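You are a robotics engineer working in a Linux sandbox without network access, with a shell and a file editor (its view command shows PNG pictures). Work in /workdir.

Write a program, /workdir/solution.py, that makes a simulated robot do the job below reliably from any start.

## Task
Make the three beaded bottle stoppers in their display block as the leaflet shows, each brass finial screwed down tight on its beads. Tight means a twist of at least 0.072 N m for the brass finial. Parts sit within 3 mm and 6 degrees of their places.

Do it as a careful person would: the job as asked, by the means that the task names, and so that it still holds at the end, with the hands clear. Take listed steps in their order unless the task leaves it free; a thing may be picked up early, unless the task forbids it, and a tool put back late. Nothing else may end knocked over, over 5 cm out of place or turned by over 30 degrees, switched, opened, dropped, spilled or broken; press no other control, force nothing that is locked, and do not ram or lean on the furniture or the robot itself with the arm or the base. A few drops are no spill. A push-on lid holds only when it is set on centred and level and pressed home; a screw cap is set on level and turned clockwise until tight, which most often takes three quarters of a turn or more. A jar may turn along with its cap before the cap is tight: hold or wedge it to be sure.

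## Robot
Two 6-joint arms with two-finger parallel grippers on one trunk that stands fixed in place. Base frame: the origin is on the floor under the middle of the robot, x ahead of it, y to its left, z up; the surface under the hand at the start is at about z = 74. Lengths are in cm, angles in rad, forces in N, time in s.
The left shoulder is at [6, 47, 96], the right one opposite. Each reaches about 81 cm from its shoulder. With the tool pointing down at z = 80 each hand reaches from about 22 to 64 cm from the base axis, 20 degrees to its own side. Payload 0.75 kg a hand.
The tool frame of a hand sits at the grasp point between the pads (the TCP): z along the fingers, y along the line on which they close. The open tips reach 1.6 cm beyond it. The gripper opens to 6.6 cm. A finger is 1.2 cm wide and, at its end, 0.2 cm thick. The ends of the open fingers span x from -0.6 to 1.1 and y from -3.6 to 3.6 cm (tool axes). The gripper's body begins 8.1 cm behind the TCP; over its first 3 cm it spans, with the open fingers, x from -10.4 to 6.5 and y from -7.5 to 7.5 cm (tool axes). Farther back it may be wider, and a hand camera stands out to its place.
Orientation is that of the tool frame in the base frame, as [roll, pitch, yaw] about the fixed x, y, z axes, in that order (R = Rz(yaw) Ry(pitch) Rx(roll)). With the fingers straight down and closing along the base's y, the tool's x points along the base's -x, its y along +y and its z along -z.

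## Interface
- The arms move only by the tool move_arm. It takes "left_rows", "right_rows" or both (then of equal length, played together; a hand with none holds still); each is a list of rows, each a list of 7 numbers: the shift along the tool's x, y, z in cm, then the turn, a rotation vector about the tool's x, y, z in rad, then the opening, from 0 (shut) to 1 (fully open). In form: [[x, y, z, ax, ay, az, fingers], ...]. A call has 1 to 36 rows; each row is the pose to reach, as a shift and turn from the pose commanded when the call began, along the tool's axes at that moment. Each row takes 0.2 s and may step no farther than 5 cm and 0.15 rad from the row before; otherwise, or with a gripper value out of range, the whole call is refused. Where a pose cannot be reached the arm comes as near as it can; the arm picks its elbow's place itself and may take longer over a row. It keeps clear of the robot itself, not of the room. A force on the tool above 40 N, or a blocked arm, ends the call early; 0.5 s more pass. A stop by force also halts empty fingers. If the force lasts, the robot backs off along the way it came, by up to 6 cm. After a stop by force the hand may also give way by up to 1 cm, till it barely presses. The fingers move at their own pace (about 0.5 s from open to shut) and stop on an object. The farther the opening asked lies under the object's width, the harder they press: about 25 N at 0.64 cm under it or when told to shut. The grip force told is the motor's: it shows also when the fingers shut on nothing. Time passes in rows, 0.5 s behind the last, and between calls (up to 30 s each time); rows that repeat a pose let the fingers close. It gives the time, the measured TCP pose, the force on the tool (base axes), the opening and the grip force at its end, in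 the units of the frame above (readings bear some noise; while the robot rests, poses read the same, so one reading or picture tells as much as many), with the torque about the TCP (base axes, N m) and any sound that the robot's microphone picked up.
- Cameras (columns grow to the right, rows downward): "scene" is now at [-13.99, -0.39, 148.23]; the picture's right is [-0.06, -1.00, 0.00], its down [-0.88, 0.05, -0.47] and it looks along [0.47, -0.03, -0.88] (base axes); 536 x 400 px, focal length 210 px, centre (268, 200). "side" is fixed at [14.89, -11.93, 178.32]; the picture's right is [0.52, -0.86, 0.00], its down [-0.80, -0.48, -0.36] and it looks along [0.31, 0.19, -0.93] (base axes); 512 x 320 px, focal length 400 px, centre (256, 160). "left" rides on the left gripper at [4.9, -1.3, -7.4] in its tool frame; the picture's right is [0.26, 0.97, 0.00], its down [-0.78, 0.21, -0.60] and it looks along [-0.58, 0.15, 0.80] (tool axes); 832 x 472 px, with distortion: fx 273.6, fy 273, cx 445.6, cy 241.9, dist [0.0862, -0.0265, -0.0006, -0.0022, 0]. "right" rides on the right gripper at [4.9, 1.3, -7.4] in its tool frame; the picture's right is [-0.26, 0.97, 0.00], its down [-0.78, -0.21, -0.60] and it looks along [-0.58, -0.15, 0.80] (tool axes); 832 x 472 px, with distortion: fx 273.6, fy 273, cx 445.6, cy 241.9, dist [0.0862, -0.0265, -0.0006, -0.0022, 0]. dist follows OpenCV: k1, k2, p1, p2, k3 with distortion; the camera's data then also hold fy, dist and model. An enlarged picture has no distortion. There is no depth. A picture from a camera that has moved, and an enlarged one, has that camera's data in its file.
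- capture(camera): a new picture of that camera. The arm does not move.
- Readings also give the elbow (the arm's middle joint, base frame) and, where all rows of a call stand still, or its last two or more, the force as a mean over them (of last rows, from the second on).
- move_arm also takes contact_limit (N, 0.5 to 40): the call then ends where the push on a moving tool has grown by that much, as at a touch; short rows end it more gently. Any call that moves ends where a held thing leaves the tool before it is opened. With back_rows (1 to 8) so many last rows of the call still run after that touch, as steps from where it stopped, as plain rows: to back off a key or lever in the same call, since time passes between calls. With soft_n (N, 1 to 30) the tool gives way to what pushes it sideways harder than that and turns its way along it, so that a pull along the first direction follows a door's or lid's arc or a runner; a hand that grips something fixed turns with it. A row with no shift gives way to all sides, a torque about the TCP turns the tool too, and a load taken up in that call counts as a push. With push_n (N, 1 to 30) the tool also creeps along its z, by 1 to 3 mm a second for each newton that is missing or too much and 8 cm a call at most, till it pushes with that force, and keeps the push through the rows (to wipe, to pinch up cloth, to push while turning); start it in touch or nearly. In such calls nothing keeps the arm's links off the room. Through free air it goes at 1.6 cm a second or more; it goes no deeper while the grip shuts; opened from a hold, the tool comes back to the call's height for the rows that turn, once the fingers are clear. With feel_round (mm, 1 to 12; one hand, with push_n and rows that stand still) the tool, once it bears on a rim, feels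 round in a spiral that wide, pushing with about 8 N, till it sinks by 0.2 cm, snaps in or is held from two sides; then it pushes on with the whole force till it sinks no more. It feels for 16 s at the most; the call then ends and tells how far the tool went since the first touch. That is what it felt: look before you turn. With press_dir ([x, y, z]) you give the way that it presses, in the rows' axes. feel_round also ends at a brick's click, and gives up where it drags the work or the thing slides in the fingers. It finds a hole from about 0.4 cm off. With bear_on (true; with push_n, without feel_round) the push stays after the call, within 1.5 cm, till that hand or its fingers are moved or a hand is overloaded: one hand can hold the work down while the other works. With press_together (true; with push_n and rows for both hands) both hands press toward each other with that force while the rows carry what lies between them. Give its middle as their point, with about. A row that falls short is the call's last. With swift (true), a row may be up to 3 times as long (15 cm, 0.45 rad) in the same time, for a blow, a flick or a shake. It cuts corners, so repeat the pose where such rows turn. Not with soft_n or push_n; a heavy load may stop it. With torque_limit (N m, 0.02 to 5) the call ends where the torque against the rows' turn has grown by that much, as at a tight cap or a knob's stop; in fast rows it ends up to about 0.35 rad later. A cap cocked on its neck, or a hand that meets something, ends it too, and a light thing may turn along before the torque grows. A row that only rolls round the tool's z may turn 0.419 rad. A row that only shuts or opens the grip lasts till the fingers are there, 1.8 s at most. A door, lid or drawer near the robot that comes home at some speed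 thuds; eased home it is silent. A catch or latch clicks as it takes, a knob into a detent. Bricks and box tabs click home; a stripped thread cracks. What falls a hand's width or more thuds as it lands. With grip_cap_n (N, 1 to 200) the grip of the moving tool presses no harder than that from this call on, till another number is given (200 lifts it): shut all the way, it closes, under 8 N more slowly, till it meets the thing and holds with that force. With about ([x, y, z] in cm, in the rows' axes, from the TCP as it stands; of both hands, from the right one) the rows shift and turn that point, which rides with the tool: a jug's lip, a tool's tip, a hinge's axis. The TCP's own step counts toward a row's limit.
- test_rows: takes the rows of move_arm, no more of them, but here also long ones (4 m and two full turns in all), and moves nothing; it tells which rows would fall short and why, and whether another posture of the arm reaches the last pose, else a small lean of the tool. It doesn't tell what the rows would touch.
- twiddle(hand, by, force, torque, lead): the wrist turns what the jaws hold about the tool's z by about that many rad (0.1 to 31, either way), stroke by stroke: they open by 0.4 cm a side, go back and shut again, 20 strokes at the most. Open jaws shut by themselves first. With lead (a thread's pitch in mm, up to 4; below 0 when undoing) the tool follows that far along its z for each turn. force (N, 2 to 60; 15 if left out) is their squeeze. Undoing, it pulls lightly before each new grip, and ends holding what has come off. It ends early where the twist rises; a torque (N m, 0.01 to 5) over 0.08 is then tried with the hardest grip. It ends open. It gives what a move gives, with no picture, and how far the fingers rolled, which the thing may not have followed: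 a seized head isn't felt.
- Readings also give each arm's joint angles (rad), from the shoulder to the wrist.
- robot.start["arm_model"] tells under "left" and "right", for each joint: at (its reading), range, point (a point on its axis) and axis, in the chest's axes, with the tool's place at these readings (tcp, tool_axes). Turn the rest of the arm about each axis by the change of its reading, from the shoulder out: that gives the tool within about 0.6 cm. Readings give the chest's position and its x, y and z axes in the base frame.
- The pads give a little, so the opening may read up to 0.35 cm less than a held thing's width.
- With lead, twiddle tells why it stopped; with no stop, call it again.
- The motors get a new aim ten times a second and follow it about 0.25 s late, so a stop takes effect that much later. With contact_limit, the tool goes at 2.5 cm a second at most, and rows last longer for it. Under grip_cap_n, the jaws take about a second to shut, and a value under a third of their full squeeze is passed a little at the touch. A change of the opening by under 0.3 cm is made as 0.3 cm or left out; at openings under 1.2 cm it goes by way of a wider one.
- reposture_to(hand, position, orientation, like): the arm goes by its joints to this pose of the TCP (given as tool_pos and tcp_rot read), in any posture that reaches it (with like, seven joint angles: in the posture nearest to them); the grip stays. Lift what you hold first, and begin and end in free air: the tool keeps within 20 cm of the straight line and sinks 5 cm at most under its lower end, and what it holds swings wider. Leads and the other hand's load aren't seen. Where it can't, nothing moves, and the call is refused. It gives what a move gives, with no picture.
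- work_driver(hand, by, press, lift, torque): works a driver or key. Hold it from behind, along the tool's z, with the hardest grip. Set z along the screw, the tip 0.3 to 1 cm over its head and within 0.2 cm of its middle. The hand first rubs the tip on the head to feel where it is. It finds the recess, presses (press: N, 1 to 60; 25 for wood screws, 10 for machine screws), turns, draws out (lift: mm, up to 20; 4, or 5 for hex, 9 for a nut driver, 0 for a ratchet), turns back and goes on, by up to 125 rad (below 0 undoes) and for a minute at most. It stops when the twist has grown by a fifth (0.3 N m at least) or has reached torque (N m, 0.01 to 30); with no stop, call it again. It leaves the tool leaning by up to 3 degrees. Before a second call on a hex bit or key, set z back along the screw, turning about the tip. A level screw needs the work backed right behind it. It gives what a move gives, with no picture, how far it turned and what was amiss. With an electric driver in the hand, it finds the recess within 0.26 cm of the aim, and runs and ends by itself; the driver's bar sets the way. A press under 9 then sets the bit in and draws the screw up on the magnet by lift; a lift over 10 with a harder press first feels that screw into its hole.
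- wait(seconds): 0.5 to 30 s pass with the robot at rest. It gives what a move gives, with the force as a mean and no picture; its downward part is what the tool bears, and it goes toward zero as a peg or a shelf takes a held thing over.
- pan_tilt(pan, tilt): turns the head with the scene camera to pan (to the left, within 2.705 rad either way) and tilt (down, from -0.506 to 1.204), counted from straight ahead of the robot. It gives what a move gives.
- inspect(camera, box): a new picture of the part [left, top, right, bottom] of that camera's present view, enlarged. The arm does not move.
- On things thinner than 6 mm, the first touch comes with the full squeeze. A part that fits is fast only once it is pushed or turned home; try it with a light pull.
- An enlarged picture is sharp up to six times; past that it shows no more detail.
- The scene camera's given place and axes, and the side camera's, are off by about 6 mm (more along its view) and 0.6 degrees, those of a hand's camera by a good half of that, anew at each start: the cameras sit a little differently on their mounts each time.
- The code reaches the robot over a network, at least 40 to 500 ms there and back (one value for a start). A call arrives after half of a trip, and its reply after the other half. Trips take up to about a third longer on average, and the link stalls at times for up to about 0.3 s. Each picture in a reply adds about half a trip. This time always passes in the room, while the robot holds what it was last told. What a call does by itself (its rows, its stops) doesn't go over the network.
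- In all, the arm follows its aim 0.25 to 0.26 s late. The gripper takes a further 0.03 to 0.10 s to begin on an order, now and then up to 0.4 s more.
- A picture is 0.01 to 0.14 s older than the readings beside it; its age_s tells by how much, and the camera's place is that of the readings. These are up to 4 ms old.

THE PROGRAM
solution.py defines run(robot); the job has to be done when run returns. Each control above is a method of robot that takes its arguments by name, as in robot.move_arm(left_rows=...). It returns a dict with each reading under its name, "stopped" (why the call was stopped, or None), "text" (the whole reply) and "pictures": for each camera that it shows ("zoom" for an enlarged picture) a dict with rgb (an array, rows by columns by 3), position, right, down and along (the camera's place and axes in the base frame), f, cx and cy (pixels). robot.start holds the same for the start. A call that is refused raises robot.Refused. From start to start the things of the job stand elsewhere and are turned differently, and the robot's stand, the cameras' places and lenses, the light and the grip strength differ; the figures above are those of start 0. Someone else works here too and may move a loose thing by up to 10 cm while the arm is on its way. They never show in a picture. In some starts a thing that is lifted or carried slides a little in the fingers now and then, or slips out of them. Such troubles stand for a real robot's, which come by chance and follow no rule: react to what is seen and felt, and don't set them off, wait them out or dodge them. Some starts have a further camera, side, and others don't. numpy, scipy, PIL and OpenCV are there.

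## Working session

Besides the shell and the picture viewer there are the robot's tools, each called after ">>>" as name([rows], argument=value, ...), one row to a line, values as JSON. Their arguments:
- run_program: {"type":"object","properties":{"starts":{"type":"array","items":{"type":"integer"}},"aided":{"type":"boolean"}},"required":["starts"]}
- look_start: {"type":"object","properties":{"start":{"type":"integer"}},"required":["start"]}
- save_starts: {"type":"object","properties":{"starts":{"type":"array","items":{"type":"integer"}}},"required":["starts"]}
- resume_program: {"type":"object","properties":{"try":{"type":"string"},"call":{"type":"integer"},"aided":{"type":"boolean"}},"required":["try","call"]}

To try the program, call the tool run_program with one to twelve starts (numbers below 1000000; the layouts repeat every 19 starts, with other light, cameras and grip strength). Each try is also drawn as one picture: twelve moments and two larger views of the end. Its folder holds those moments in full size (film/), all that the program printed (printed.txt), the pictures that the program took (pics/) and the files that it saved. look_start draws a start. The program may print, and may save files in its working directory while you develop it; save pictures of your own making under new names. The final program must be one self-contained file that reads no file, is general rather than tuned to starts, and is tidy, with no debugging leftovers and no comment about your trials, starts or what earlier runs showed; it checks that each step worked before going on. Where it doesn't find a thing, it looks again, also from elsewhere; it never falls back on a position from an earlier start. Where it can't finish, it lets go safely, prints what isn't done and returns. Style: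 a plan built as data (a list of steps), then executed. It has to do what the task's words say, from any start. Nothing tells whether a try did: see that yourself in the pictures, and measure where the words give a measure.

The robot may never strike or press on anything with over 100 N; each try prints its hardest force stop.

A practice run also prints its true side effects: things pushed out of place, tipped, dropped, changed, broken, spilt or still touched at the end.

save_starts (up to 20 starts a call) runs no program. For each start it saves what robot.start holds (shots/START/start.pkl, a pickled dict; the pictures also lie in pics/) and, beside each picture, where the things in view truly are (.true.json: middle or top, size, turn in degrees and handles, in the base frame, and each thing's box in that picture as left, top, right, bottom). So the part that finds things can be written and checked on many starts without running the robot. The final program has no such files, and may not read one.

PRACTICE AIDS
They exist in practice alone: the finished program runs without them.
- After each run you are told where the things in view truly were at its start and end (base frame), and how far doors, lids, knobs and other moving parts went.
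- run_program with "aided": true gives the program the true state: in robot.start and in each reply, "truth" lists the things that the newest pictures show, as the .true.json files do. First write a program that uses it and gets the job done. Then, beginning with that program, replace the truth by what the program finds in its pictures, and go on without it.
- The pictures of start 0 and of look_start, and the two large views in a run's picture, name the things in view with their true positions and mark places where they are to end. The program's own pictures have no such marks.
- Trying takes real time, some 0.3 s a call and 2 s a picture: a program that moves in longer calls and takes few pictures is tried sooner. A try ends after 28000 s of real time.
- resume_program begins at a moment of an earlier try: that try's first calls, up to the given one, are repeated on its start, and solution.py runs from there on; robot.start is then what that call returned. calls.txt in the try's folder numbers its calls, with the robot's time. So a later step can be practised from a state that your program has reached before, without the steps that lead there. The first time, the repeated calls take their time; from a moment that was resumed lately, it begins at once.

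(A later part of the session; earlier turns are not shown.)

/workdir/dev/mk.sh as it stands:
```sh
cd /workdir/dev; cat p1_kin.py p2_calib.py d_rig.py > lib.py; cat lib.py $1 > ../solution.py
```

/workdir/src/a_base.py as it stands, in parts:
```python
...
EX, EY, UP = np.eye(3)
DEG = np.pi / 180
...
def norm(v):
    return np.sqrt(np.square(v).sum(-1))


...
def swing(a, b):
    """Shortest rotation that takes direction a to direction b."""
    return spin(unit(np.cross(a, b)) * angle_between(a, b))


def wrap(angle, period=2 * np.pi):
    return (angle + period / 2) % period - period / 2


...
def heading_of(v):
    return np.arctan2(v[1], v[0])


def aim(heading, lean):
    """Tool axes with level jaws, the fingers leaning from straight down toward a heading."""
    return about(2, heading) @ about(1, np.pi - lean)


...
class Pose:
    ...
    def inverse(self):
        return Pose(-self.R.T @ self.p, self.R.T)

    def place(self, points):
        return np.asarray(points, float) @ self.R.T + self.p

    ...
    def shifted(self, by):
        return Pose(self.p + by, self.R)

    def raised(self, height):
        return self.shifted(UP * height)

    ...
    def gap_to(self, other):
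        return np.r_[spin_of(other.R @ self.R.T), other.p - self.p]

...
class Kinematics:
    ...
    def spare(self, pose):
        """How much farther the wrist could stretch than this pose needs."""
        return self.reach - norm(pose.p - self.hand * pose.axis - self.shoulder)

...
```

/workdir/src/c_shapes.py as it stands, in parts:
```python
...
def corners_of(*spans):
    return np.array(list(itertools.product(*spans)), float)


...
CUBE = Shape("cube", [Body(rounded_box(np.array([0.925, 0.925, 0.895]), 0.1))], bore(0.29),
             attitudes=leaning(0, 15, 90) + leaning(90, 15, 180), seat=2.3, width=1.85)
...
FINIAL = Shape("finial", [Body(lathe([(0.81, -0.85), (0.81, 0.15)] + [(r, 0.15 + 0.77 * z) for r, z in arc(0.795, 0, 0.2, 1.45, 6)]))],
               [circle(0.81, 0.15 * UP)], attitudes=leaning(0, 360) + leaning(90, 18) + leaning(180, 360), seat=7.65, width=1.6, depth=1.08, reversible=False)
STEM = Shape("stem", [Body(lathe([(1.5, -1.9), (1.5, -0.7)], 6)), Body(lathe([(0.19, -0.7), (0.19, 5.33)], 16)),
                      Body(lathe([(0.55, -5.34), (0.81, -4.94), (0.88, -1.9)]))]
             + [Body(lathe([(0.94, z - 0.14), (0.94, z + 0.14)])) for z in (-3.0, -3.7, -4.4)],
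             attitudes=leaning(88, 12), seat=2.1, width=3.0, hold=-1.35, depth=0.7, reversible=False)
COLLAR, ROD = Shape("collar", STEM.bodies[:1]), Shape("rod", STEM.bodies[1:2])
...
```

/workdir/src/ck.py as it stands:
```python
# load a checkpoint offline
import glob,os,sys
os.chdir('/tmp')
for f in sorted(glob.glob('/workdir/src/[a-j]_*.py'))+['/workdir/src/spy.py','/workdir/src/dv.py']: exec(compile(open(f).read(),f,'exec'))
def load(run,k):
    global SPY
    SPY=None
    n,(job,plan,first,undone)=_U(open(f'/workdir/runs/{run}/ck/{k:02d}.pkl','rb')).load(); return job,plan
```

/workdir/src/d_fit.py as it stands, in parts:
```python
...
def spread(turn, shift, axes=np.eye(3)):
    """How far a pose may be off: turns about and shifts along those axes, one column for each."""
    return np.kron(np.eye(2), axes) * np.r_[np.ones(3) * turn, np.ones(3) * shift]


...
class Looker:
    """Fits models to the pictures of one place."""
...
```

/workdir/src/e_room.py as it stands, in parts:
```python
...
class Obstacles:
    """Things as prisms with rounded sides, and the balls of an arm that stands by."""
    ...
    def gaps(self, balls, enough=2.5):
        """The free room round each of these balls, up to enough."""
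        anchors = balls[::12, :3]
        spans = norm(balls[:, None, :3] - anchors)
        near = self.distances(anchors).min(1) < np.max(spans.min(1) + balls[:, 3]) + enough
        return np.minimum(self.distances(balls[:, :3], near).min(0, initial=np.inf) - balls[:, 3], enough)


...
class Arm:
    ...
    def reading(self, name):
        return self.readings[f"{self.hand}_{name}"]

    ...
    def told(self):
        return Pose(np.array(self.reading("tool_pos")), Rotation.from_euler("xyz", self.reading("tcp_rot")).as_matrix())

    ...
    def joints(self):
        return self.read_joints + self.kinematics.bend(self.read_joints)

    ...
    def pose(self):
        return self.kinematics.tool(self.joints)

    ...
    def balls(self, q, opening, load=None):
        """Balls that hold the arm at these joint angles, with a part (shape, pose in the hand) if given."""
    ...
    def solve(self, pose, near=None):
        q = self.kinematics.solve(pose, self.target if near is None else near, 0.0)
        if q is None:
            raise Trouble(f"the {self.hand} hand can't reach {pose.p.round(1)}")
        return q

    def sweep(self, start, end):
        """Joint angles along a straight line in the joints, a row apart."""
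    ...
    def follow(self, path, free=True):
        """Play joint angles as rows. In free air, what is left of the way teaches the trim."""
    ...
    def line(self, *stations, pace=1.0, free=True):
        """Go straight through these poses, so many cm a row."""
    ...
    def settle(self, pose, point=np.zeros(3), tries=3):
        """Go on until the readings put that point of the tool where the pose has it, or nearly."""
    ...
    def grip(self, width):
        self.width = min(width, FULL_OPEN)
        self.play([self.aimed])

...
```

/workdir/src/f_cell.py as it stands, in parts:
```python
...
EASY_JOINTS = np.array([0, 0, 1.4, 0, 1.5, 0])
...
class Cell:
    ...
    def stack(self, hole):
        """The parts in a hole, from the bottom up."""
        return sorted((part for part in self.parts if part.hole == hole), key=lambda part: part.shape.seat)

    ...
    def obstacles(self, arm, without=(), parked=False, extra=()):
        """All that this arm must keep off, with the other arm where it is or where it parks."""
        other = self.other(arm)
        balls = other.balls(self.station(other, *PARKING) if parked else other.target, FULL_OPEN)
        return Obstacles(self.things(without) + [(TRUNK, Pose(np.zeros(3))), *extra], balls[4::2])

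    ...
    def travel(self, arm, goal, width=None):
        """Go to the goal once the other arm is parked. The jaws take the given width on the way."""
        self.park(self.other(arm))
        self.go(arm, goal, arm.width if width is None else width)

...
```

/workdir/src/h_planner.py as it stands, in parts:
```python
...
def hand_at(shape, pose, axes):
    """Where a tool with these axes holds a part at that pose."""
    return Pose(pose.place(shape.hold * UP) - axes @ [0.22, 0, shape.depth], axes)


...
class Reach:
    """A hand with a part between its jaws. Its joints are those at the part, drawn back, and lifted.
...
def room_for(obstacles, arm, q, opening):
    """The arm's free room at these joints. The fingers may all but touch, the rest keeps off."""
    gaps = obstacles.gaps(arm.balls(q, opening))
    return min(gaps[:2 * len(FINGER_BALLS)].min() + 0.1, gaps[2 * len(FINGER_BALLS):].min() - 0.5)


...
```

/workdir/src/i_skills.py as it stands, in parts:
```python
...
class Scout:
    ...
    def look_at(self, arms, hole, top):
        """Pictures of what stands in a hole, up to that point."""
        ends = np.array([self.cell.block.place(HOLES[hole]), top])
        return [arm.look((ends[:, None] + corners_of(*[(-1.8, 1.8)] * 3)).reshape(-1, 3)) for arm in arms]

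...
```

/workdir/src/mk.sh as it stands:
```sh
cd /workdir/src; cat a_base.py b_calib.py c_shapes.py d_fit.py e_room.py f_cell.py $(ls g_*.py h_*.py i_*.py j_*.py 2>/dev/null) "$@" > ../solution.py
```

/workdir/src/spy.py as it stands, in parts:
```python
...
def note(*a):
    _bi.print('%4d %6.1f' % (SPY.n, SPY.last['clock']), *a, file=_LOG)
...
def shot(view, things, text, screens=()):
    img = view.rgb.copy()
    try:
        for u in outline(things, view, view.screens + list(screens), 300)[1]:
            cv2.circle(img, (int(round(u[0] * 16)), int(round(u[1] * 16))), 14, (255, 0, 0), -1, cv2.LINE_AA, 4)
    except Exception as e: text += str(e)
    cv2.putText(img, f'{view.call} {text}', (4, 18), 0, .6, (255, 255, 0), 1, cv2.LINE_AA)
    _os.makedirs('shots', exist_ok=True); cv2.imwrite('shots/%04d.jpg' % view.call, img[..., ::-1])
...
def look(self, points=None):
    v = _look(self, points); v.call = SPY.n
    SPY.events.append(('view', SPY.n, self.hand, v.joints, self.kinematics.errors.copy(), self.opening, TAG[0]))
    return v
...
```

```bash
cd /workdir/src; cat > t29.py <<'E'
exec(open('/workdir/src/ck.py').read())
job,plan=load('023_start42',7); cell=job.cell
st=cell.stack(1); stem=st[0]
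print(stem.pose.p, heading_of(stem.pose.R[:,0])/DEG, [ (a.hand,a.kinematics.reach,a.kinematics.hand) for a in cell.arms])
for arm in cell.arms:
    ob=cell.obstacles(arm,[stem],True)
    for lean in (50,55,60,65,70,75):
        out=[]
        for h in range(-180,180,15):
            t=hand_at(STEM,stem.pose,aim(h*DEG,lean*DEG)); r=Reach(arm,lean*DEG,t,stem.pose,5.0)
            if r.solve(): out.append((h,round(room_for(ob,arm,r.joints[0],3.0+1.0),1)))
        print(arm.hand,lean,out)
for p in cell.parts: print(p,p.pose.p)
E
python3 t29.py
```

```text
[52.21 -3.55 81.75] 60.04936226191471 [('left', 60.585063485294114, 19.973407320735223), ('right', 60.587537319374334, 19.98246731512403)]
left 50 [(-90, -0.3), (-75, -0.3), (-60, -0.3), (-30, -0.3), (-15, -0.3)]
left 55 [(-90, -0.5), (-75, -0.5), (-60, -0.3), (-30, -0.2), (-15, -0.2)]
left 60 [(-90, -1.4), (-75, -1.4), (-60, -1.1), (-30, -0.2), (-15, -0.2)]
left 65 [(-90, -2.3), (-75, -2.3), (-60, -1.6), (-45, -0.2), (-30, -0.2), (-15, -0.2)]
left 70 [(-90, -3.1), (-75, -3.1), (-60, -1.6), (-45, -0.8), (-30, -0.8), (-15, -0.2)]
left 75 [(-75, -3.3), (-60, -1.7), (-45, -1.7), (-30, -1.7), (-15, -0.7)]
right 50 [(-15, -0.3), (0, -0.3), (15, -0.3), (30, -0.3), (60, -0.3), (75, -0.3), (90, -0.3), (105, -0.3)]
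right 55 [(-15, -0.2), (0, -0.2), (15, -0.2), (30, -0.2), (60, -0.3), (75, -0.5), (90, -0.5), (105, -0.5)]
right 60 [(-15, -0.2), (0, -0.2), (15, -0.2), (30, -0.2), (45, -0.2), (60, -1.0), (75, -1.4), (90, -1.4), (105, -1.4)]
right 65 [(-15, -0.2), (0, -0.2), (15, -0.2), (30, -0.2), (45, -0.2), (60, -1.5), (75, -2.3), (90, -2.3), (105, -2.3)]
right 70 [(-15, -0.2), (0, -0.2), (15, -0.2), (30, -0.2), (45, -0.2), (60, -1.5), (75, -3.1), (90, -3.1)]
right 75 [(0, -0.4), (15, -0.5), (30, -0.6), (45, -0.6), (60, -1.6), (75, -3.3), (90, -3.3)]
teal cube [40.64 34.08 76.19]
purple cube [52.21 -3.55 81.95]
pink cube [44.25  2.3  76.35]
white round [30.69 39.6  74.97]
yellow round [52.21 -3.55 83.75]
blue round [44.63 19.88 76.34]
pink barrel [33.02 13.13 76.27]
teal barrel [52.21 -3.55 85.55]
white barrel [25.9  -3.28 75.06]
steel stem [ 52.35 -22.52  76.79]
brass finial [35.06 -8.35 76.38]
steel stem [52.21 -3.55 81.75]
brass finial [ 53.51 -38.66  76.41]
steel stem [ 52.51 -34.95  76.74]
brass finial [52.21 -3.55 87.41]
```

```bash
cd /workdir/src; cat > t29.py <<'E'
exec(open('/workdir/src/ck.py').read())
job,plan=load('023_start42',7); cell=job.cell
st=cell.stack(1); stem=st[0]; L,R=cell.arms
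ob=cell.obstacles(R,[stem],True)
def collar_tool(p,h,lean,hold=-1.1,depth=1.15):
    ax=aim(h*DEG,lean*DEG); return Pose(p+hold*UP-ax@[0.22,0,depth],ax)
for lean in (65,70,73,76):
    t=collar_tool(stem.pose.p,0,lean); r=Reach(R,lean*DEG,t,stem.pose,5.0); print(lean,r.solve(),room_for(ob,R,r.joints[0],4.0))
for lean in (65,70,73):
  for x,y in ((36,8),(38,12),(42,14),(34,4)):
    for h in (30,50,70):
        p=np.array([x,y,87.]); t=collar_tool(p,h,lean); q=R.kinematics.solve(t,EASY_JOINTS)
        if q is None: continue
        o=Obstacles([],R.balls(q,2.6)[4:]); out=[]
        for hl in range(-150,60,30):
            tl=hand_at(FINIAL,Pose(p+5.55*UP),aim(hl*DEG,0)); ql=L.kinematics.solve(tl,EASY_JOINTS)
            out.append('%d:%s'%(hl,'-' if ql is None else '%.1f'%(o.gaps(L.balls(ql,2.9)[80:],9).min()+1.5)))
        print(lean,x,y,h,round(L.kinematics.spare(tl),1),round(ob.gaps(R.balls(q,2.6),9).min(),1),' '.join(out))
E
python3 t29.py
```

```text
65 True 0.27402487364335104
70 True 0.24711198398818116
73 True 0.1066808406508716
76 True -0.033611989806796
65 36 8 30 8.3 -0.6 -150:0.2 -120:0.3 -90:-1.7 -60:-1.9 -30:-1.5 0:-1.1 30:-1.1
65 36 8 50 8.3 2.5 -150:0.2 -120:0.4 -90:-0.3 -60:-1.8 -30:-1.5 0:-0.8 30:-1.0
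65 36 8 70 8.3 6.4 -150:-0.3 -120:0.4 -90:0.2 -60:-1.1 -30:-1.7 0:-1.8 30:-0.7
65 38 12 30 10.0 -0.4 -150:0.2 -120:0.3 -90:-1.7 -60:-1.9 -30:-1.5 0:-1.1 30:-1.1
65 38 12 50 10.0 2.7 -150:0.2 -120:0.4 -90:-0.3 -60:-1.8 -30:-1.5 0:-0.8 30:-1.0
65 38 12 70 10.0 6.1 -150:-0.3 -120:0.4 -90:0.2 -60:-1.1 -30:-1.7 0:-1.8 30:-0.7
65 42 14 30 8.6 1.3 -150:0.2 -120:0.3 -90:-1.7 -60:-1.9 -30:-1.5 0:-1.1 30:-1.1
65 42 14 50 8.6 4.1 -150:0.2 -120:0.4 -90:-0.3 -60:-1.8 -30:-1.5 0:-0.8 30:-1.0
65 42 14 70 8.6 7.0 -150:-0.3 -120:0.4 -90:0.2 -60:-1.1 -30:-1.7 0:-1.8 30:-0.7
65 34 4 30 6.3 -1.1 -150:0.2 -120:0.3 -90:-1.7 -60:-1.9 -30:-1.5 0:-1.1 30:-1.1
65 34 4 50 6.3 2.4 -150:0.2 -120:0.4 -90:-0.3 -60:-1.8 -30:-1.5 0:-0.8 30:-1.0
65 34 4 70 6.3 6.7 -150:-0.3 -120:0.4 -90:0.2 -60:-1.1 -30:-1.7 0:-1.8 30:-0.7
70 36 8 30 8.3 -0.9 -150:0.9 -120:1.2 -90:-0.4 -60:-0.6 -30:-0.2 0:0.4 30:0.3
70 36 8 50 8.3 2.4 -150:0.9 -120:1.1 -90:0.9 -60:-0.6 -30:-0.4 0:0.4 30:0.3
70 36 8 70 8.3 6.6 -150:0.9 -120:1.1 -90:0.9 -60:0.1 -30:-0.5 0:-0.5 30:0.7
70 38 12 30 10.0 -0.7 -150:0.9 -120:1.2 -90:-0.4 -60:-0.6 -30:-0.2 0:0.4 30:0.3
70 38 12 50 10.0 2.6 -150:0.9 -120:1.1 -90:0.9 -60:-0.6 -30:-0.4 0:0.4 30:0.3
70 38 12 70 10.0 6.2 -150:0.9 -120:1.1 -90:0.9 -60:0.1 -30:-0.5 0:-0.5 30:0.7
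70 42 14 30 8.6 1.1 -150:0.9 -120:1.2 -90:-0.4 -60:-0.6 -30:-0.2 0:0.4 30:0.3
70 42 14 50 8.6 4.0 -150:0.9 -120:1.1 -90:0.9 -60:-0.6 -30:-0.4 0:0.4 30:0.3
70 42 14 70 8.6 6.2 -150:0.9 -120:1.1 -90:0.9 -60:0.1 -30:-0.5 0:-0.5 30:0.7
70 34 4 30 6.3 -1.5 -150:0.9 -120:1.2 -90:-0.4 -60:-0.6 -30:-0.2 0:0.4 30:0.3
70 34 4 50 6.3 2.3 -150:0.9 -120:1.1 -90:0.9 -60:-0.6 -30:-0.4 0:0.4 30:0.3
70 34 4 70 6.3 6.1 -150:0.9 -120:1.1 -90:0.9 -60:0.1 -30:-0.5 0:-0.5 30:0.7
73 36 8 30 8.3 -1.0 -150:1.3 -120:1.7 -90:0.4 -60:0.3 -30:0.6 0:1.2 30:1.2
73 36 8 50 8.3 2.3 -150:1.4 -120:1.5 -90:1.7 -60:0.3 -30:0.4 0:1.2 30:1.2
73 36 8 70 8.3 6.6 -150:1.7 -120:1.5 -90:1.4 -60:0.9 -30:0.3 0:0.3 30:1.5
73 38 12 30 10.0 -0.8 -150:1.3 -120:1.7 -90:0.4 -60:0.3 -30:0.6 0:1.2 30:1.2
73 38 12 50 10.0 2.5 -150:1.4 -120:1.5 -90:1.7 -60:0.3 -30:0.4 0:1.2 30:1.2
73 38 12 70 10.0 6.3 -150:1.7 -120:1.5 -90:1.4 -60:0.9 -30:0.3 0:0.3 30:1.5
73 42 14 30 8.6 1.0 -150:1.3 -120:1.7 -90:0.4 -60:0.3 -30:0.6 0:1.2 30:1.2
73 42 14 50 8.6 4.0 -150:1.4 -120:1.5 -90:1.7 -60:0.3 -30:0.4 0:1.2 30:1.2
73 42 14 70 8.6 5.8 -150:1.7 -120:1.5 -90:1.4 -60:0.9 -30:0.3 0:0.3 30:1.5
73 34 4 30 6.3 -1.8 -150:1.3 -120:1.7 -90:0.4 -60:0.3 -30:0.6 0:1.2 30:1.2
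73 34 4 50 6.3 2.2 -150:1.4 -120:1.5 -90:1.7 -60:0.3 -30:0.4 0:1.2 30:1.2
73 34 4 70 6.3 5.6 -150:1.7 -120:1.5 -90:1.4 -60:0.9 -30:0.3 0:0.3 30:1.5
```

```bash
cd /workdir/src; cat > x5.py <<'E'
RESUME = '/workdir/runs/023_start42/ck/07.pkl'
class Meter:
    def __init__(s, job): s.job, s.rel, s.tot, s.sy, s.stot = job, None, 0, None, 0
    def __call__(s, *tag):
        T = SPY.last['truth']; L, R = s.job.cell.arms; p = L.pose.p
        f, st = (min([t for t in T if n in t['name']], key=lambda t: norm(np.array(t['centre']) - p)) for n in ('finial', 'stem'))
        rel = f['yaw'] - st['yaw']
        if s.rel is not None: s.tot -= wrap(rel - s.rel, 360); s.stot -= wrap(st['yaw'] - s.sy, 360)
        s.rel, s.sy = rel, st['yaw']
        note('M', *tag, 'net', s.tot, 'stem', s.stot, 'tilt', st['tilt'], f['tilt'], f['centre'], st['centre'], 'open', L.opening, R.opening, L.reading('finger_force'), 'F', L.reading('force'), 'T %.3f' % (np.array(L.reading('wrist_torque')) @ L.told.axis), 'TR', R.reading('wrist_torque')[2])
def collar_tool(p,h,lean,hold=-1.1,depth=1.15):
    ax=aim(h*DEG,lean*DEG); return Pose(p+hold*UP-ax@[0.22,0,depth],ax)
def EXPERIMENT(job):
    cell = job.cell; L, R = cell.arms; stack = cell.stack(1); stem = stack[0]
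    tool = collar_tool(stem.pose.p, 0, 73)
    cell.travel(R, R.solve(tool.shifted(-4 * tool.axis), EASY_JOINTS), 4.2)
    view = job.scout.look_at([R], 1, stack[1].pose.p)[0]
    fit = Looker([view], stem.pose.p, 3).fit([(COLLAR, stem.pose), (CUBE, stack[1].pose)], stem.pose.p, spread([0.01, 0.01, 0.1], 0.15))
    shot(view, [(COLLAR, fit.motion @ stem.pose)], 'collar'); note('collar', fit.score, fit.motion.place(stem.pose.p) - stem.pose.p)
    seen = fit.motion.place(stem.pose.p); tool = tool.shifted(seen - stem.pose.p)
    R.line(tool.shifted(-2 * tool.axis), tool); R.settle(tool); R.grip(0); note('collar grip', R.opening)
    grips = [(p.shape, R.pose.inverse() @ p.pose.shifted(seen - stem.pose.p)) for p in stack]
    for p in stack: p.pose = None; p.hole = None
    R.line(tool.raised(2), pace=0.4); R.line(tool.raised(7))
    there = collar_tool(np.array([40, 12, 88.]), 70, 73)
    R.follow(R.sweep(R.target, R.solve(there))); R.settle(there)
    things = [(s, R.pose @ g) for s, g in grips]; top = things[-1][1]
    def hand(h, up=0): return hand_at(FINIAL, top, swing(UP, top.axis) @ aim(h * DEG, 0)).shifted(up * top.axis)
    L.width = 3.2
    L.follow(L.sweep(L.target, L.solve(hand(-90, 9), EASY_JOINTS))); L.line(hand(-90, 3))
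    views = []
    for h in (-90, -150):
        L.line(hand(h, 3)); views.append(L.look(top.p + corners_of((-2, 2), (-2, 2), (-7, 1))))
    fit = Looker(views, top.p - 2 * UP, 5, R.look().screens).fit(things[1:], top.p, spread(0.03, 0.3))
    for v in views: shot(v, [(s, fit.motion @ p) for s, p in things], '%.2f' % fit.score)
    note('fit', fit.score, top.gap_to(fit.motion @ top)); top = fit.motion @ top
    m = Meter(job); m('start')
    def stroke(a, b, hold=True):
        L.line(hand(a)); L.settle(hand(a))
        if hold: L.grip(0)
        m('  a')
        for h in np.linspace(a, b, 9)[1:]:
            L.line(hand(h), free=False); m('  s')
        L.grip(2.8); m('  o')
    L.line(hand(-90, 3)); stroke(-90, -150, False); stroke(-150, -90, False)
    stroke(-150, -90)
    for _ in range(12): stroke(-90, -150)
    for _ in range(3): stroke(-150, -90)
E
sh mk.sh spy.py x5.py
```

```text
(no output)
```

>>> resume_program(try="023_start42", call=407, aided=true)

```text
start 42: the program ran to its end; ended at 1043 s after 235 calls; force stops 0; side effects: stopper stem is still touched; picture: runs/032_start42/film.png
truly, at the start (base frame, cm): stopper stem middle [52.1, -23.0, 76.5], turned -90.0 degrees; teal cube bead middle [40.7, 33.7, 76.1], turned -94.0 degrees; white round bead middle [30.8, 39.3, 74.9], turned 24.0 degrees; pink barrel bead middle [32.9, 12.8, 76.1], turned 70.0 degrees; stopper stem middle [52.1, -29.2, 76.5], turned -90.0 degrees; purple cube bead middle [47.6, 10.6, 76.1], turned 60.0 degrees; yellow round bead middle [43.6, 10.6, 76.1], turned -89.0 degrees; teal barrel bead middle [38.9, 7.8, 76.1], turned -10.0 degrees; stopper stem middle [52.1, -35.4, 76.5], turned -90.0 degrees; pink cube bead middle [44.1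, 1.9, 76.1], turned -32.0 degrees; blue round bead middle [44.6, 19.5, 76.1], turned 39.0 degrees; white barrel bead middle [25.7, -3.5, 74.9], turned -150.0 degrees; brass finial middle [32.8, -33.4, 76.1], turned -172.0 degrees; brass finial middle [53.0, -39.1, 76.1], turned 180.0 degrees; brass finial middle [34.8, -8.7, 76.1], turned -100.0 degrees; beige project board middle [45.5, -4.0, 75.1], turned -90.0 degrees
truly, at the end (base frame, cm): stopper stem middle [52.1, -23.0, 76.5], turned -90.0 degrees; teal cube bead middle [40.7, 33.7, 76.1], turned -94.0 degrees; white round bead middle [30.8, 39.3, 74.9], turned 24.0 degrees; pink barrel bead middle [32.9, 12.8, 76.1], turned 70.0 degrees; stopper stem middle [40.4, 12.7, 88.8], turned 68.0 degrees; purple cube bead middle [40.4, 12.8, 89.0], turned -112.0 degrees; yellow round bead middle [40.7, 13.6, 90.5], turned 8.0 degrees; teal barrel bead middle [41.0, 14.4, 92.1], turned 100.0 degrees; stopper stem middle [52.1, -35.4, 76.5], turned -90.0 degrees; pink cube bead middle [44.1, 1.9, 76.1], turned -32.0 degrees; blue round bead middle [44.6, 19.5, 76.1], turned 39.0 degrees; white barrel bead middle [25.7, -3.5, 74.9], turned -150.0 degrees; brass finial middle [41.2, 15.1, 93.7], turned -6.0 degrees; brass finial middle [53.0, -39.1, 76.1], turned 180.0 degrees; brass finial middle [34.8, -8.7, 76.1], turned -100.0 degrees; beige project board middle [45.5, -4.0, 75.1], turned -90.0 degrees
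```

```bash
cd /workdir/runs/032_start42; cut -c1-200 log.txt | head -60
```

```text
 409  722.9 collar 0.7596672470702606 [-0.22 -0.04 -0.1 ]
 411  726.2 collar grip 2.89
 421  744.1 fit 0.2021405338733989 [ 0.02 -0.    0.02  0.16  0.51 -0.38]
 421  744.1 M start net 0 stem 0 tilt 19 19 [40.5, 13.9, 93.6] [40.1, 12.2, 88.3] open 3.2 2.89 0.0 F [3.8, -4.0, 1.0] T 0.000 TR 0.02
 423  749.6 M   a net 0.0 stem 0.0 tilt 19 19 [40.5, 13.9, 93.6] [40.0, 12.2, 88.4] open 3.2 2.89 0.0 F [0.2, -1.0, 2.4] T -0.039 TR -0.05
 424  750.8 M   s net 0.0 stem 0.0 tilt 19 19 [40.5, 13.9, 93.7] [40.1, 12.2, 88.4] open 3.2 2.89 0.1 F [0.2, -0.4, -0.7] T 0.010 TR 0.0
 425  752.1 M   s net 0.0 stem 0.0 tilt 19 19 [40.5, 13.9, 93.7] [40.1, 12.2, 88.4] open 3.2 2.89 0.1 F [1.5, -2.1, -0.6] T 0.011 TR -0.05
 426  753.4 M   s net 0.0 stem 0.0 tilt 19 19 [40.5, 13.9, 93.7] [40.1, 12.2, 88.4] open 3.2 2.89 0.0 F [0.9, -0.2, -0.3] T 0.011 TR -0.02
 427  754.7 M   s net 0.0 stem 0.0 tilt 19 19 [40.5, 13.9, 93.7] [40.1, 12.2, 88.4] open 3.2 2.89 0.2 F [2.6, -3.3, 0.1] T -0.008 TR -0.02
 428  755.9 M   s net 0.0 stem 0.0 tilt 19 19 [40.5, 13.9, 93.8] [40.1, 12.2, 88.5] open 3.2 2.89 0.0 F [3.2, -2.9, 0.6] T 0.021 TR -0.01
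 429  757.2 M   s net 0.0 stem 0.0 tilt 19 19 [40.6, 13.8, 93.8] [40.1, 12.1, 88.5] open 3.2 2.89 0.0 F [3.0, -4.0, 0.6] T -0.018 TR 0.0
 430  758.5 M   s net 0.0 stem 0.0 tilt 19 19 [40.7, 13.8, 93.9] [40.2, 12.1, 88.6] open 3.2 2.89 0.3 F [1.4, -2.5, -0.7] T 0.010 TR -0.08
 431  759.8 M   s net 0.0 stem 0.0 tilt 19 19 [40.9, 13.7, 93.9] [40.4, 12.0, 88.6] open 3.2 2.89 0.1 F [2.5, -3.4, 1.0] T 0.002 TR -0.08
 432  760.8 M   o net 0.0 stem 0.0 tilt 18 18 [41.0, 13.6, 93.9] [40.5, 11.9, 88.6] open 2.81 2.89 0.2 F [2.2, -2.9, 0.0] T -0.010 TR -0.06
 435  764.0 M   a net 0.0 stem 0.0 tilt 18 18 [40.9, 13.6, 94.0] [40.4, 12.0, 88.7] open 2.81 2.89 0.0 F [3.4, -4.2, 0.5] T 0.001 TR -0.02
 436  765.3 M   s net 1.0 stem -1.0 tilt 18 18 [40.8, 13.7, 94.0] [40.3, 12.1, 88.7] open 2.81 2.89 0.0 F [0.7, -1.6, -0.4] T 0.010 TR -0.07
 437  766.6 M   s net 1.0 stem -1.0 tilt 18 18 [40.8, 13.7, 94.0] [40.3, 12.1, 88.7] open 2.81 2.89 0.0 F [-3.1, 2.7, -0.4] T 0.020 TR -0.07
 438  767.9 M   s net 1.0 stem -1.0 tilt 18 18 [40.8, 13.7, 94.0] [40.3, 12.1, 88.7] open 2.81 2.86 0.1 F [-0.3, 0.7, -0.3] T 0.021 TR -0.06
 439  769.1 M   s net 1.0 stem -1.0 tilt 18 18 [40.8, 13.7, 94.0] [40.3, 12.1, 88.7] open 2.81 2.86 0.0 F [-0.8, 2.0, 0.0] T 0.011 TR -0.01
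 440  770.4 M   s net 1.0 stem -1.0 tilt 18 18 [40.8, 13.7, 94.1] [40.3, 12.1, 88.7] open 2.81 2.86 0.0 F [-0.4, -0.1, 0.0] T -0.008 TR -0.05
 441  771.7 M   s net 1.0 stem -1.0 tilt 18 18 [40.7, 13.8, 94.1] [40.3, 12.1, 88.8] open 2.81 2.86 0.0 F [-1.2, -0.9, 0.9] T 0.002 TR -0.05
 442  772.9 M   s net 1.0 stem -1.0 tilt 18 18 [40.7, 13.8, 94.1] [40.2, 12.1, 88.8] open 2.81 2.86 0.1 F [-1.5, 2.6, -1.0] T 0.008 TR -0.03
 443  774.2 M   s net 1.0 stem -1.0 tilt 18 18 [40.7, 13.8, 94.1] [40.2, 12.1, 88.8] open 2.81 2.86 0.2 F [-1.0, 2.1, 0.2] T 0.019 TR -0.02
 444  775.1 M   o net 1.0 stem -1.0 tilt 18 18 [40.7, 13.8, 94.1] [40.2, 12.1, 88.8] open 2.81 2.86 0.2 F [-2.4, 1.5, 0.0] T -0.011 TR -0.02
 447  780.3 M   a net 1.0 stem -19.0 tilt 16 16 [41.0, 13.8, 94.1] [40.4, 12.4, 88.7] open 0.0 2.55 24.4 F [0.9, -0.9, -1.3] T -0.009 TR -0.06
 448  781.5 M   s net 1.0 stem -19.0 tilt 16 16 [41.0, 13.8, 94.1] [40.4, 12.4, 88.7] open 0.0 2.55 25.2 F [-1.2, 1.0, 0.0] T 0.038 TR -0.06
 449  782.8 M   s net 1.0 stem -20.0 tilt 17 17 [40.9, 14.0, 94.1] [40.3, 12.4, 88.7] open 0.0 2.55 24.4 F [-0.9, 1.0, -0.9] T 0.000 TR -0.04
 450  784.1 M   s net 1.0 stem -20.0 tilt 17 17 [40.9, 14.0, 94.0] [40.3, 12.5, 88.7] open 0.0 2.55 25.0 F [-0.1, -0.4, -0.5] T -0.029 TR -0.03
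 451  785.4 M   s net 1.0 stem -20.0 tilt 18 18 [40.9, 14.1, 94.0] [40.3, 12.5, 88.7] open 0.0 2.55 24.4 F [-2.8, 2.8, -1.6] T -0.001 TR -0.05
 452  786.6 M   s net 1.0 stem -20.0 tilt 18 18 [40.9, 14.1, 94.1] [40.3, 12.5, 88.7] open 0.0 2.55 25.2 F [-2.4, 2.5, 0.0] T 0.009 TR -0.04
 453  787.9 M   s net 1.0 stem -20.0 tilt 18 18 [40.9, 14.1, 94.1] [40.3, 12.5, 88.7] open 0.0 2.55 24.9 F [-1.3, 2.0, 0.1] T 0.020 TR -0.03
 454  789.1 M   s net 1.0 stem -20.0 tilt 18 18 [40.9, 14.1, 94.1] [40.3, 12.5, 88.7] open 0.0 2.55 24.9 F [-3.2, 3.9, -1.5] T -0.012 TR -0.01
 455  790.4 M   s net 1.0 stem -20.0 tilt 18 18 [40.9, 14.1, 94.1] [40.3, 12.5, 88.8] open 0.0 2.55 25.2 F [-1.3, 0.8, 0.0] T 0.011 TR -0.07
 456  791.5 M   o net 1.0 stem -21.0 tilt 19 19 [41.0, 14.2, 94.0] [40.4, 12.5, 88.7] open 2.81 2.52 0.1 F [-1.9, 2.5, -0.5] T -0.002 TR -0.03
 459  794.7 M   a net 1.0 stem -22.0 tilt 20 20 [40.7, 14.4, 94.0] [40.1, 12.6, 88.7] open 0.0 2.52 25.4 F [0.9, -1.1, 1.8] T 0.011 TR -0.02
 460  796.0 M   s net 1.0 stem -22.0 tilt 20 20 [40.7, 14.4, 94.0] [40.2, 12.6, 88.7] open 0.0 2.52 25.8 F [1.9, -2.1, -0.5] T -0.018 TR -0.02
 461  797.2 M   s net 1.0 stem -22.0 tilt 20 20 [40.7, 14.4, 94.0] [40.2, 12.6, 88.7] open 0.0 2.52 25.8 F [0.9, -0.4, -0.6] T 0.001 TR -0.01
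 462  798.5 M   s net 1.0 stem -22.0 tilt 20 20 [40.7, 14.4, 94.0] [40.2, 12.6, 88.8] open 0.0 2.52 25.8 F [3.3, -3.1, 0.9] T -0.018 TR 0.01
 463  799.8 M   s net 1.0 stem -22.0 tilt 20 20 [40.7, 14.4, 94.0] [40.2, 12.6, 88.8] open 0.0 2.52 25.9 F [3.3, -3.6, 0.1] T 0.002 TR -0.01
 464  801.0 M   s net 1.0 stem -22.0 tilt 20 20 [40.8, 14.4, 94.0] [40.2, 12.6, 88.8] open 0.0 2.52 25.7 F [3.0, -2.9, -0.1] T 0.001 TR -0.01
 465  802.3 M   s net 1.0 stem -22.0 tilt 20 20 [40.8, 14.4, 94.0] [40.2, 12.6, 88.8] open 0.0 2.52 26.3 F [3.4, -3.2, 0.4] T 0.011 TR 0.01
 466  803.6 M   s net 1.0 stem -22.0 tilt 20 20 [40.8, 14.4, 94.0] [40.2, 12.6, 88.8] open 0.0 2.52 25.4 F [2.5, -3.0, -0.6] T -0.030 TR 0.01
 467  804.8 M   s net 1.0 stem -22.0 tilt 20 20 [40.8, 14.4, 94.0] [40.2, 12.6, 88.8] open 0.0 2.52 25.9 F [3.1, -3.2, 0.6] T -0.029 TR -0.03
 468  805.9 M   o net 2.0 stem -25.0 tilt 27 27 [40.4, 15.5, 93.6] [39.8, 13.0, 88.7] open 2.78 2.52 0.0 F [1.8, -3.4, 0.1] T -0.000 TR 0.02
 472  812.1 M   a net 2.0 stem -24.0 tilt 27 27 [41.0, 15.2, 93.6] [40.3, 12.7, 88.7] open 0.0 2.52 26.4 F [1.3, -1.6, -0.9] T -0.010 TR 0.05
 473  813.4 M   s net 2.0 stem -24.0 tilt 27 27 [41.0, 15.2, 93.6] [40.3, 12.7, 88.7] open 0.0 2.52 25.6 F [-0.1, -0.9, -0.6] T -0.041 TR 0.04
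 474  814.7 M   s net 2.0 stem -24.0 tilt 27 27 [41.0, 15.2, 93.6] [40.3, 12.7, 88.7] open 0.0 2.52 25.9 F [1.2, -0.6, 0.0] T -0.030 TR 0.05
 475  815.9 M   s net 2.0 stem -24.0 tilt 27 27 [41.0, 15.2, 93.6] [40.3, 12.7, 88.7] open 0.0 2.52 26.2 F [1.3, -1.6, -0.2] T -0.009 TR 0.02
 476  817.2 M   s net 2.0 stem -24.0 tilt 27 27 [41.0, 15.2, 93.6] [40.3, 12.7, 88.7] open 0.0 2.52 26.1 F [2.8, -4.1, 1.2] T 0.002 TR 0.0
 477  818.5 M   s net 2.0 stem -24.0 tilt 27 27 [41.0, 15.2, 93.6] [40.3, 12.7, 88.7] open 0.0 2.52 25.6 F [1.6, -1.9, -0.4] T 0.021 TR 0.02
 478  819.8 M   s net 2.0 stem -24.0 tilt 27 27 [41.1, 15.2, 93.7] [40.3, 12.7, 88.7] open 0.0 2.52 26.1 F [1.3, -0.6, -0.1] T -0.001 TR 0.02
 479  821.0 M   s net 2.0 stem -24.0 tilt 27 27 [41.1, 15.2, 93.7] [40.3, 12.7, 88.7] open 0.0 2.52 26.2 F [3.7, -3.5, 0.7] T 0.021 TR 0.04
 480  822.3 M   s net 2.0 stem -24.0 tilt 27 27 [41.1, 15.2, 93.7] [40.3, 12.7, 88.7] open 0.0 2.52 26.1 F [3.4, -3.1, 0.2] T -0.028 TR 0.01
 481  823.4 M   o net 2.0 stem -24.0 tilt 27 27 [41.1, 15.2, 93.7] [40.3, 12.7, 88.7] open 2.81 2.52 0.1 F [3.2, -2.8, 0.5] T 0.001 TR 0.01
 486  830.7 M   a net 2.0 stem -24.0 tilt 27 27 [41.1, 15.2, 93.7] [40.3, 12.7, 88.7] open 0.0 2.52 26.0 F [3.9, -4.3, 1.0] T -0.028 TR 0.0
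 487  832.0 M   s net 2.0 stem -24.0 tilt 27 27 [41.1, 15.2, 93.7] [40.3, 12.7, 88.7] open 0.0 2.52 26.2 F [4.0, -3.5, 0.9] T -0.009 TR -0.02
 488  833.3 M   s net 2.0 stem -24.0 tilt 27 27 [41.1, 15.1, 93.7] [40.3, 12.7, 88.7] open 0.0 2.52 26.1 F [3.9, -3.0, 0.8] T 0.001 TR 0.02
 489  834.6 M   s net 2.0 stem -24.0 tilt 27 27 [41.1, 15.1, 93.7] [40.3, 12.7, 88.7] open 0.0 2.52 25.7 F [3.0, -2.1, -0.2] T 0.020 TR -0.01
 490  835.9 M   s net 2.0 stem -24.0 tilt 27 27 [41.1, 15.1, 93.7] [40.3, 12.7, 88.7] open 0.0 2.52 25.6 F [3.1, -3.0, 0.6] T 0.022 TR -0.07
 491  837.1 M   s net 2.0 stem -24.0 tilt 27 27 [41.1, 15.1, 93.7] [40.3, 12.7, 88.7] open 0.0 2.52 25.9 F [-1.3, 0.3, -0.9] T 0.030 TR 0.07
```

View /workdir/runs/032_start42/film.png

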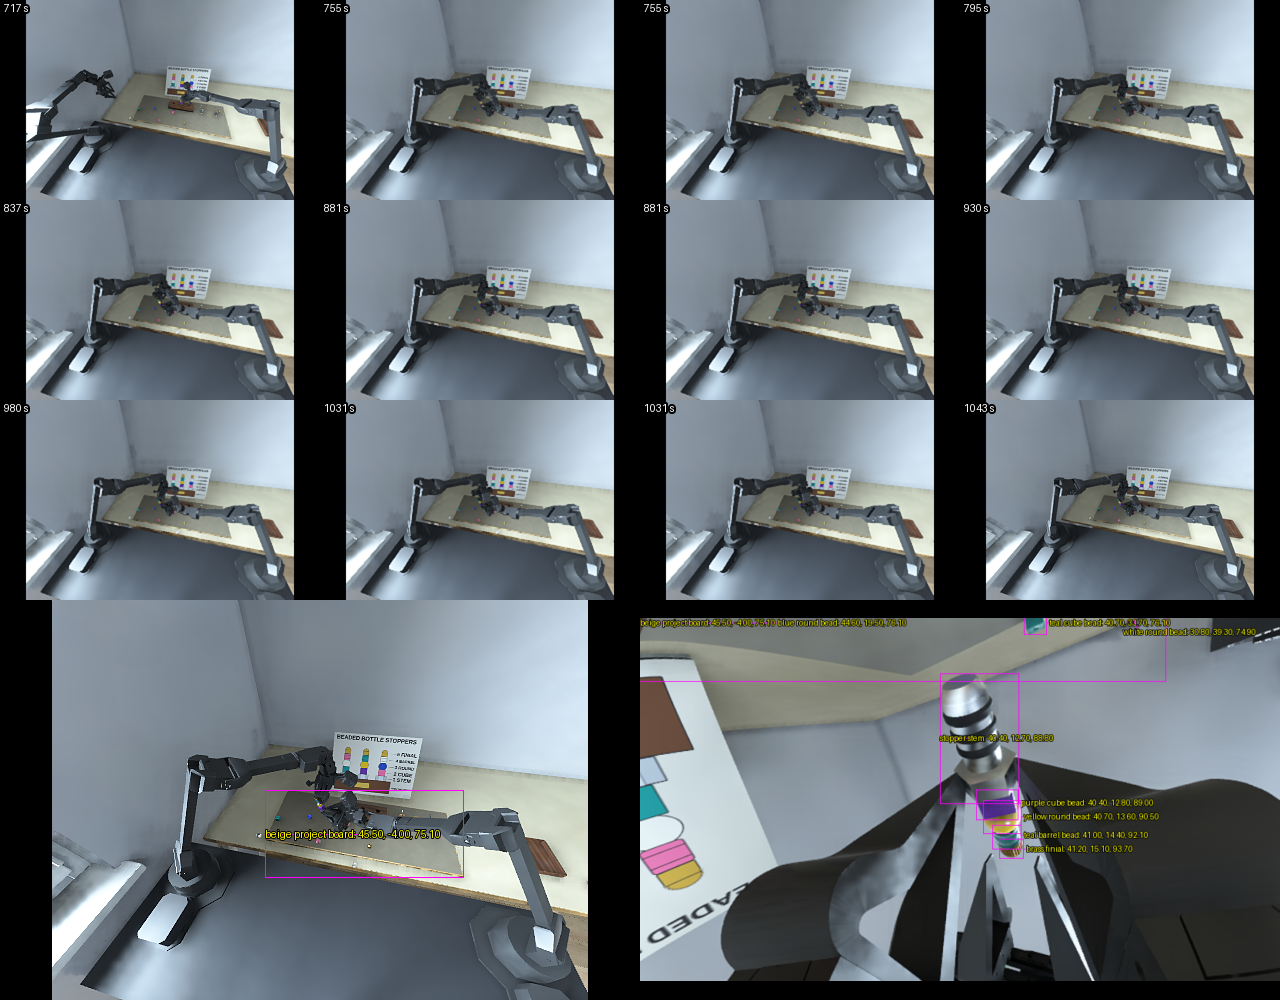

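```bash
cd /workdir/runs/032_start42; ls shots pics | head; python3 - <<'E'
import cv2,glob,numpy as np
fs=sorted(glob.glob('shots/*.jpg')); ims=[cv2.resize(cv2.imread(f),(640,363)) for f in fs]
while len(ims)<4: ims.append(ims[0]*0)
cv2.imwrite('/tmp/m.png',np.vstack([np.hstack(ims[:2]),np.hstack(ims[2:4])]))
import pickle
d=pickle.load(open('spy.pkl','rb'))
for i,(n,k,r) in enumerate(d['log'][:14]):
    T=[t for t in r.get('truth',[]) if 'stem' in t['name'] and t['centre'][2]>79]
    print(i+d['offset'],n,r['right_opening'],[(t['centre'],t['yaw'],t['tilt']) for t in T],r['right_tcp_rot'])
E
```

```text
pics:
457_zoom.json
457_zoom.png
466_zoom.json
466_zoom.png
468_zoom.json
468_zoom.png
469_right.json
469_right.png

407 start 2.89 [([51.9, -4.1, 81.5], -30.0, 0)] [-3.053, 0.653, -2.258]
408 move_arm 4.19 [([51.9, -4.1, 81.5], -30.0, 0)] [-2.795, 1.274, -2.796]Traceback (most recent call last):
  File "<stdin>", line 9, in <module>
KeyError: 'right_opening'
```

View /tmp/m.png

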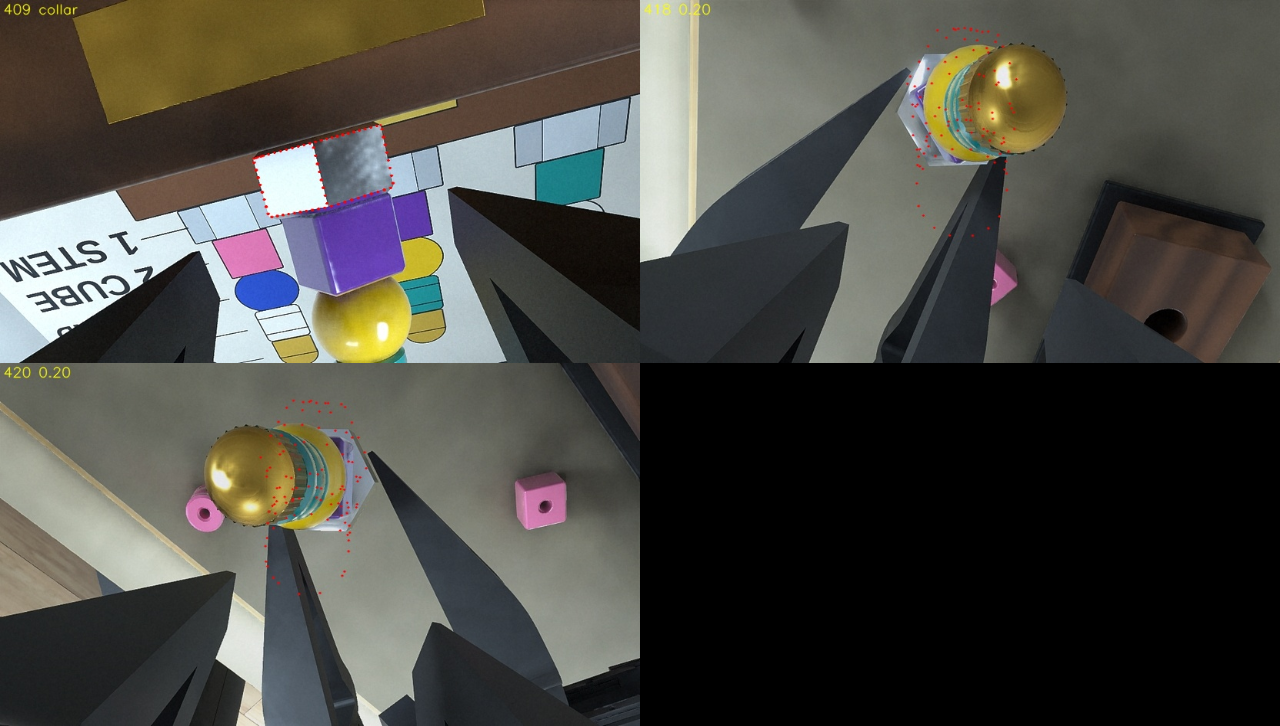

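```bash
cd /workdir/runs/032_start42; python3 - <<'E'
import pickle
d=pickle.load(open('spy.pkl','rb'))
for i,(n,k,r) in enumerate(d['log'][:12]):
    T=[t for t in r.get('truth',[]) if 'stem' in t['name'] and t['centre'][2]>79]
    print(i+d['offset'],n,r.get('right_opening'),[(t['centre'],t['yaw'],t['tilt']) for t in T],r.get('right_tool_pos'),r.get('right_tcp_rot'),r.get('right_force'))
E
```

```text
407 start 2.89 [([51.9, -4.1, 81.5], -30.0, 0)] [49.63, -6.09, 90.17] [-3.053, 0.653, -2.258] [3.4, 4.5, -0.6]
408 move_arm 4.19 [([51.9, -4.1, 81.5], -30.0, 0)] [47.84, -3.93, 82.41] [-2.795, 1.274, -2.796] [-1.2, -2.1, 1.0]
409 inspect None [([51.9, -4.1, 81.5], -30.0, 0)] None None None
410 move_arm 4.19 [([51.9, -4.1, 81.5], -30.0, 0)] [51.03, -3.87, 81.2] [-2.785, 1.276, -2.781] [-3.4, -3.5, 2.2]
411 move_arm 2.89 [([51.9, -4.0, 81.5], -30.0, 0)] [51.08, -3.84, 81.2] [-2.782, 1.278, -2.779] [-2.8, -3.5, 1.8]
412 move_arm 2.89 [([51.9, -4.1, 82.9], -30.0, 0)] [51.04, -3.94, 82.61] [-2.791, 1.269, -2.785] [5.4, 6.5, -7.1]
413 move_arm 2.89 [([51.8, -4.2, 88.2], -31.0, 1)] [50.99, -4.08, 87.89] [-2.764, 1.267, -2.772] [2.5, 5.3, -5.5]
414 move_arm 2.89 [([40.1, 12.2, 88.1], 43.0, 19)] [39.69, 10.68, 86.6] [-2.826, 1.21, -1.598] [2.1, 3.5, -3.6]
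415 move_arm 2.89 [([40.1, 12.2, 88.2], 43.0, 19)] [39.68, 10.64, 86.65] [-2.828, 1.211, -1.6] [3.3, 2.6, -3.3]
416 move_arm 2.89 [([40.1, 12.2, 88.2], 43.0, 19)] [39.69, 10.65, 86.67] [-2.828, 1.211, -1.6] [0.8, 2.9, -2.8]
417 move_arm 2.89 [([40.1, 12.2, 88.2], 43.0, 19)] [39.69, 10.65, 86.68] [-2.828, 1.211, -1.6] [1.7, 2.9, -3.2]
418 inspect None [([40.1, 12.2, 88.2], 43.0, 19)] None None None
```

```bash
cd /workdir/runs/023_start42; grep -n "stem" log.txt | sed -n 4,12p | cut -c1-180; sed -n 20,40p log.txt | cut -c1-150; ls shots | head -12; python3 - <<'E'
import cv2,glob,numpy as np
fs=sorted(glob.glob('shots/*.jpg'))[1:3]; ims=[cv2.resize(cv2.imread(f),(640,363)) for f in fs]
a=cv2.imread('/workdir/runs/032_start42/pics/466_zoom.png'); b=cv2.imread('/workdir/runs/032_start42/pics/469_right.png')
ims+= [cv2.resize(a[0:250,250:690],(640,363)),cv2.resize(b[50:300,200:640],(640,363))]
cv2.imwrite('/tmp/m.png',np.vstack([np.hstack(ims[:2]),np.hstack(ims[2:4])]))
E
```

```text
36:  80  103.7    steel stem (array([ 52.35, -22.52,  76.79]), array([1.  , 0.01, 0.01]))
38:  80  103.7    steel stem (array([ 52.37, -28.72,  76.82]), array([1.  , 0.01, 0.  ]))
40:  80  103.7    steel stem (array([ 52.51, -34.95,  76.74]), array([1.  , 0.  , 0.02]))
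43:  80  103.7 ==== STEP 1 put on the steel stem (middle stopper) cpu 55
44:  80  103.7 way steel stem R(0,-20) >(45,70)
45:  82  137.0 examine steel stem [(0.72, 'steel stem')] [ 52.51 -28.73  76.84] [ 0.14 -0.01  0.01] [1.   0.01 0.02]
46:  82  137.0 way steel stem R(0,-20) >(45,69)
47:  88  145.3 gripped steel stem 2.89 [-1.02  0.05  0.31] [-1.04  0.    0.22]
67: 125  209.9    above [ 0.09  0.08 -0.14]  | true [51.8, -4.1, 88.3] yaw 132.0 tilt 1 stem [51.9, -4.0, 81.5] yaw -46.0 tilt 0
  80  103.7 spot? [54.5   6.25 80.55] 0.17 ['white'] {'round': 0.11, 'barrel': 0.13}
  80  103.7 spot? [25.75 -2.75 75.15] 0.14 ['white'] {'round': 0.38, 'barrel': 0.46}
  80  103.7 spot? [ 55.   -29.5   76.35] 0.1 ['white'] {'round': 0.23, 'barrel': 0.2}
  80  103.7 cube [{'teal': 0.06, 'purple': 0.31, 'pink': 0.4}, {'teal': 0.3, 'purple': 0.04, 'pink': 0.24}, {'teal': 0.35, 'purple': 0.2, 'pink': 0.01
  80  103.7 round [{'white': 0.02, 'yellow': 0.26, 'blue': 0.27}, {'white': 0.29, 'yellow': 0.05, 'blue': 0.58}, {'white': 0.35, 'yellow': 0.59, 'blue
  80  103.7 barrel [{'pink': 0.01, 'teal': 0.36, 'white': 0.15}, {'pink': 0.39, 'teal': 0.05, 'white': 0.27}, {'pink': 0.15, 'teal': 0.21, 'white': 0.
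  80  103.7 design [['teal cube', 'white round', 'pink barrel'], ['purple cube', 'yellow round', 'teal barrel'], ['pink cube', 'blue round', 'white ba
  80  103.7    teal cube (array([40.64, 34.08, 76.19]), array([0., 0., 1.]))
  80  103.7    purple cube (array([47.72, 10.99, 76.35]), array([0., 0., 1.]))
  80  103.7    pink cube (array([44.25,  2.3 , 76.35]), array([0., 0., 1.]))
  80  103.7    white round (array([30.69, 39.6 , 74.97]), array([0., 0., 1.]))
  80  103.7    yellow round (array([43.72, 10.97, 76.34]), array([0., 0., 1.]))
  80  103.7    blue round (array([44.63, 19.88, 76.34]), array([0., 0., 1.]))
  80  103.7    pink barrel (array([33.02, 13.13, 76.27]), array([0., 0., 1.]))
  80  103.7    teal barrel (array([39.01,  8.15, 76.32]), array([0., 0., 1.]))
  80  103.7    white barrel (array([25.9 , -3.28, 75.06]), array([0., 0., 1.]))
  80  103.7    steel stem (array([ 52.35, -22.52,  76.79]), array([1.  , 0.01, 0.01]))
  80  103.7    brass finial (array([35.06, -8.35, 76.38]), array([0., 0., 1.]))
  80  103.7    steel stem (array([ 52.37, -28.72,  76.82]), array([1.  , 0.01, 0.  ]))
  80  103.7    brass finial (array([ 53.51, -38.66,  76.41]), array([0., 0., 1.]))
  80  103.7    steel stem (array([ 52.51, -34.95,  76.74]), array([1.  , 0.  , 0.02]))
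0082.jpg
0091.jpg
0092.jpg
0102.jpg
0103.jpg
0106.jpg
0108.jpg
0110.jpg
0119.jpg
0120.jpg
0130.jpg
0131.jpg
```

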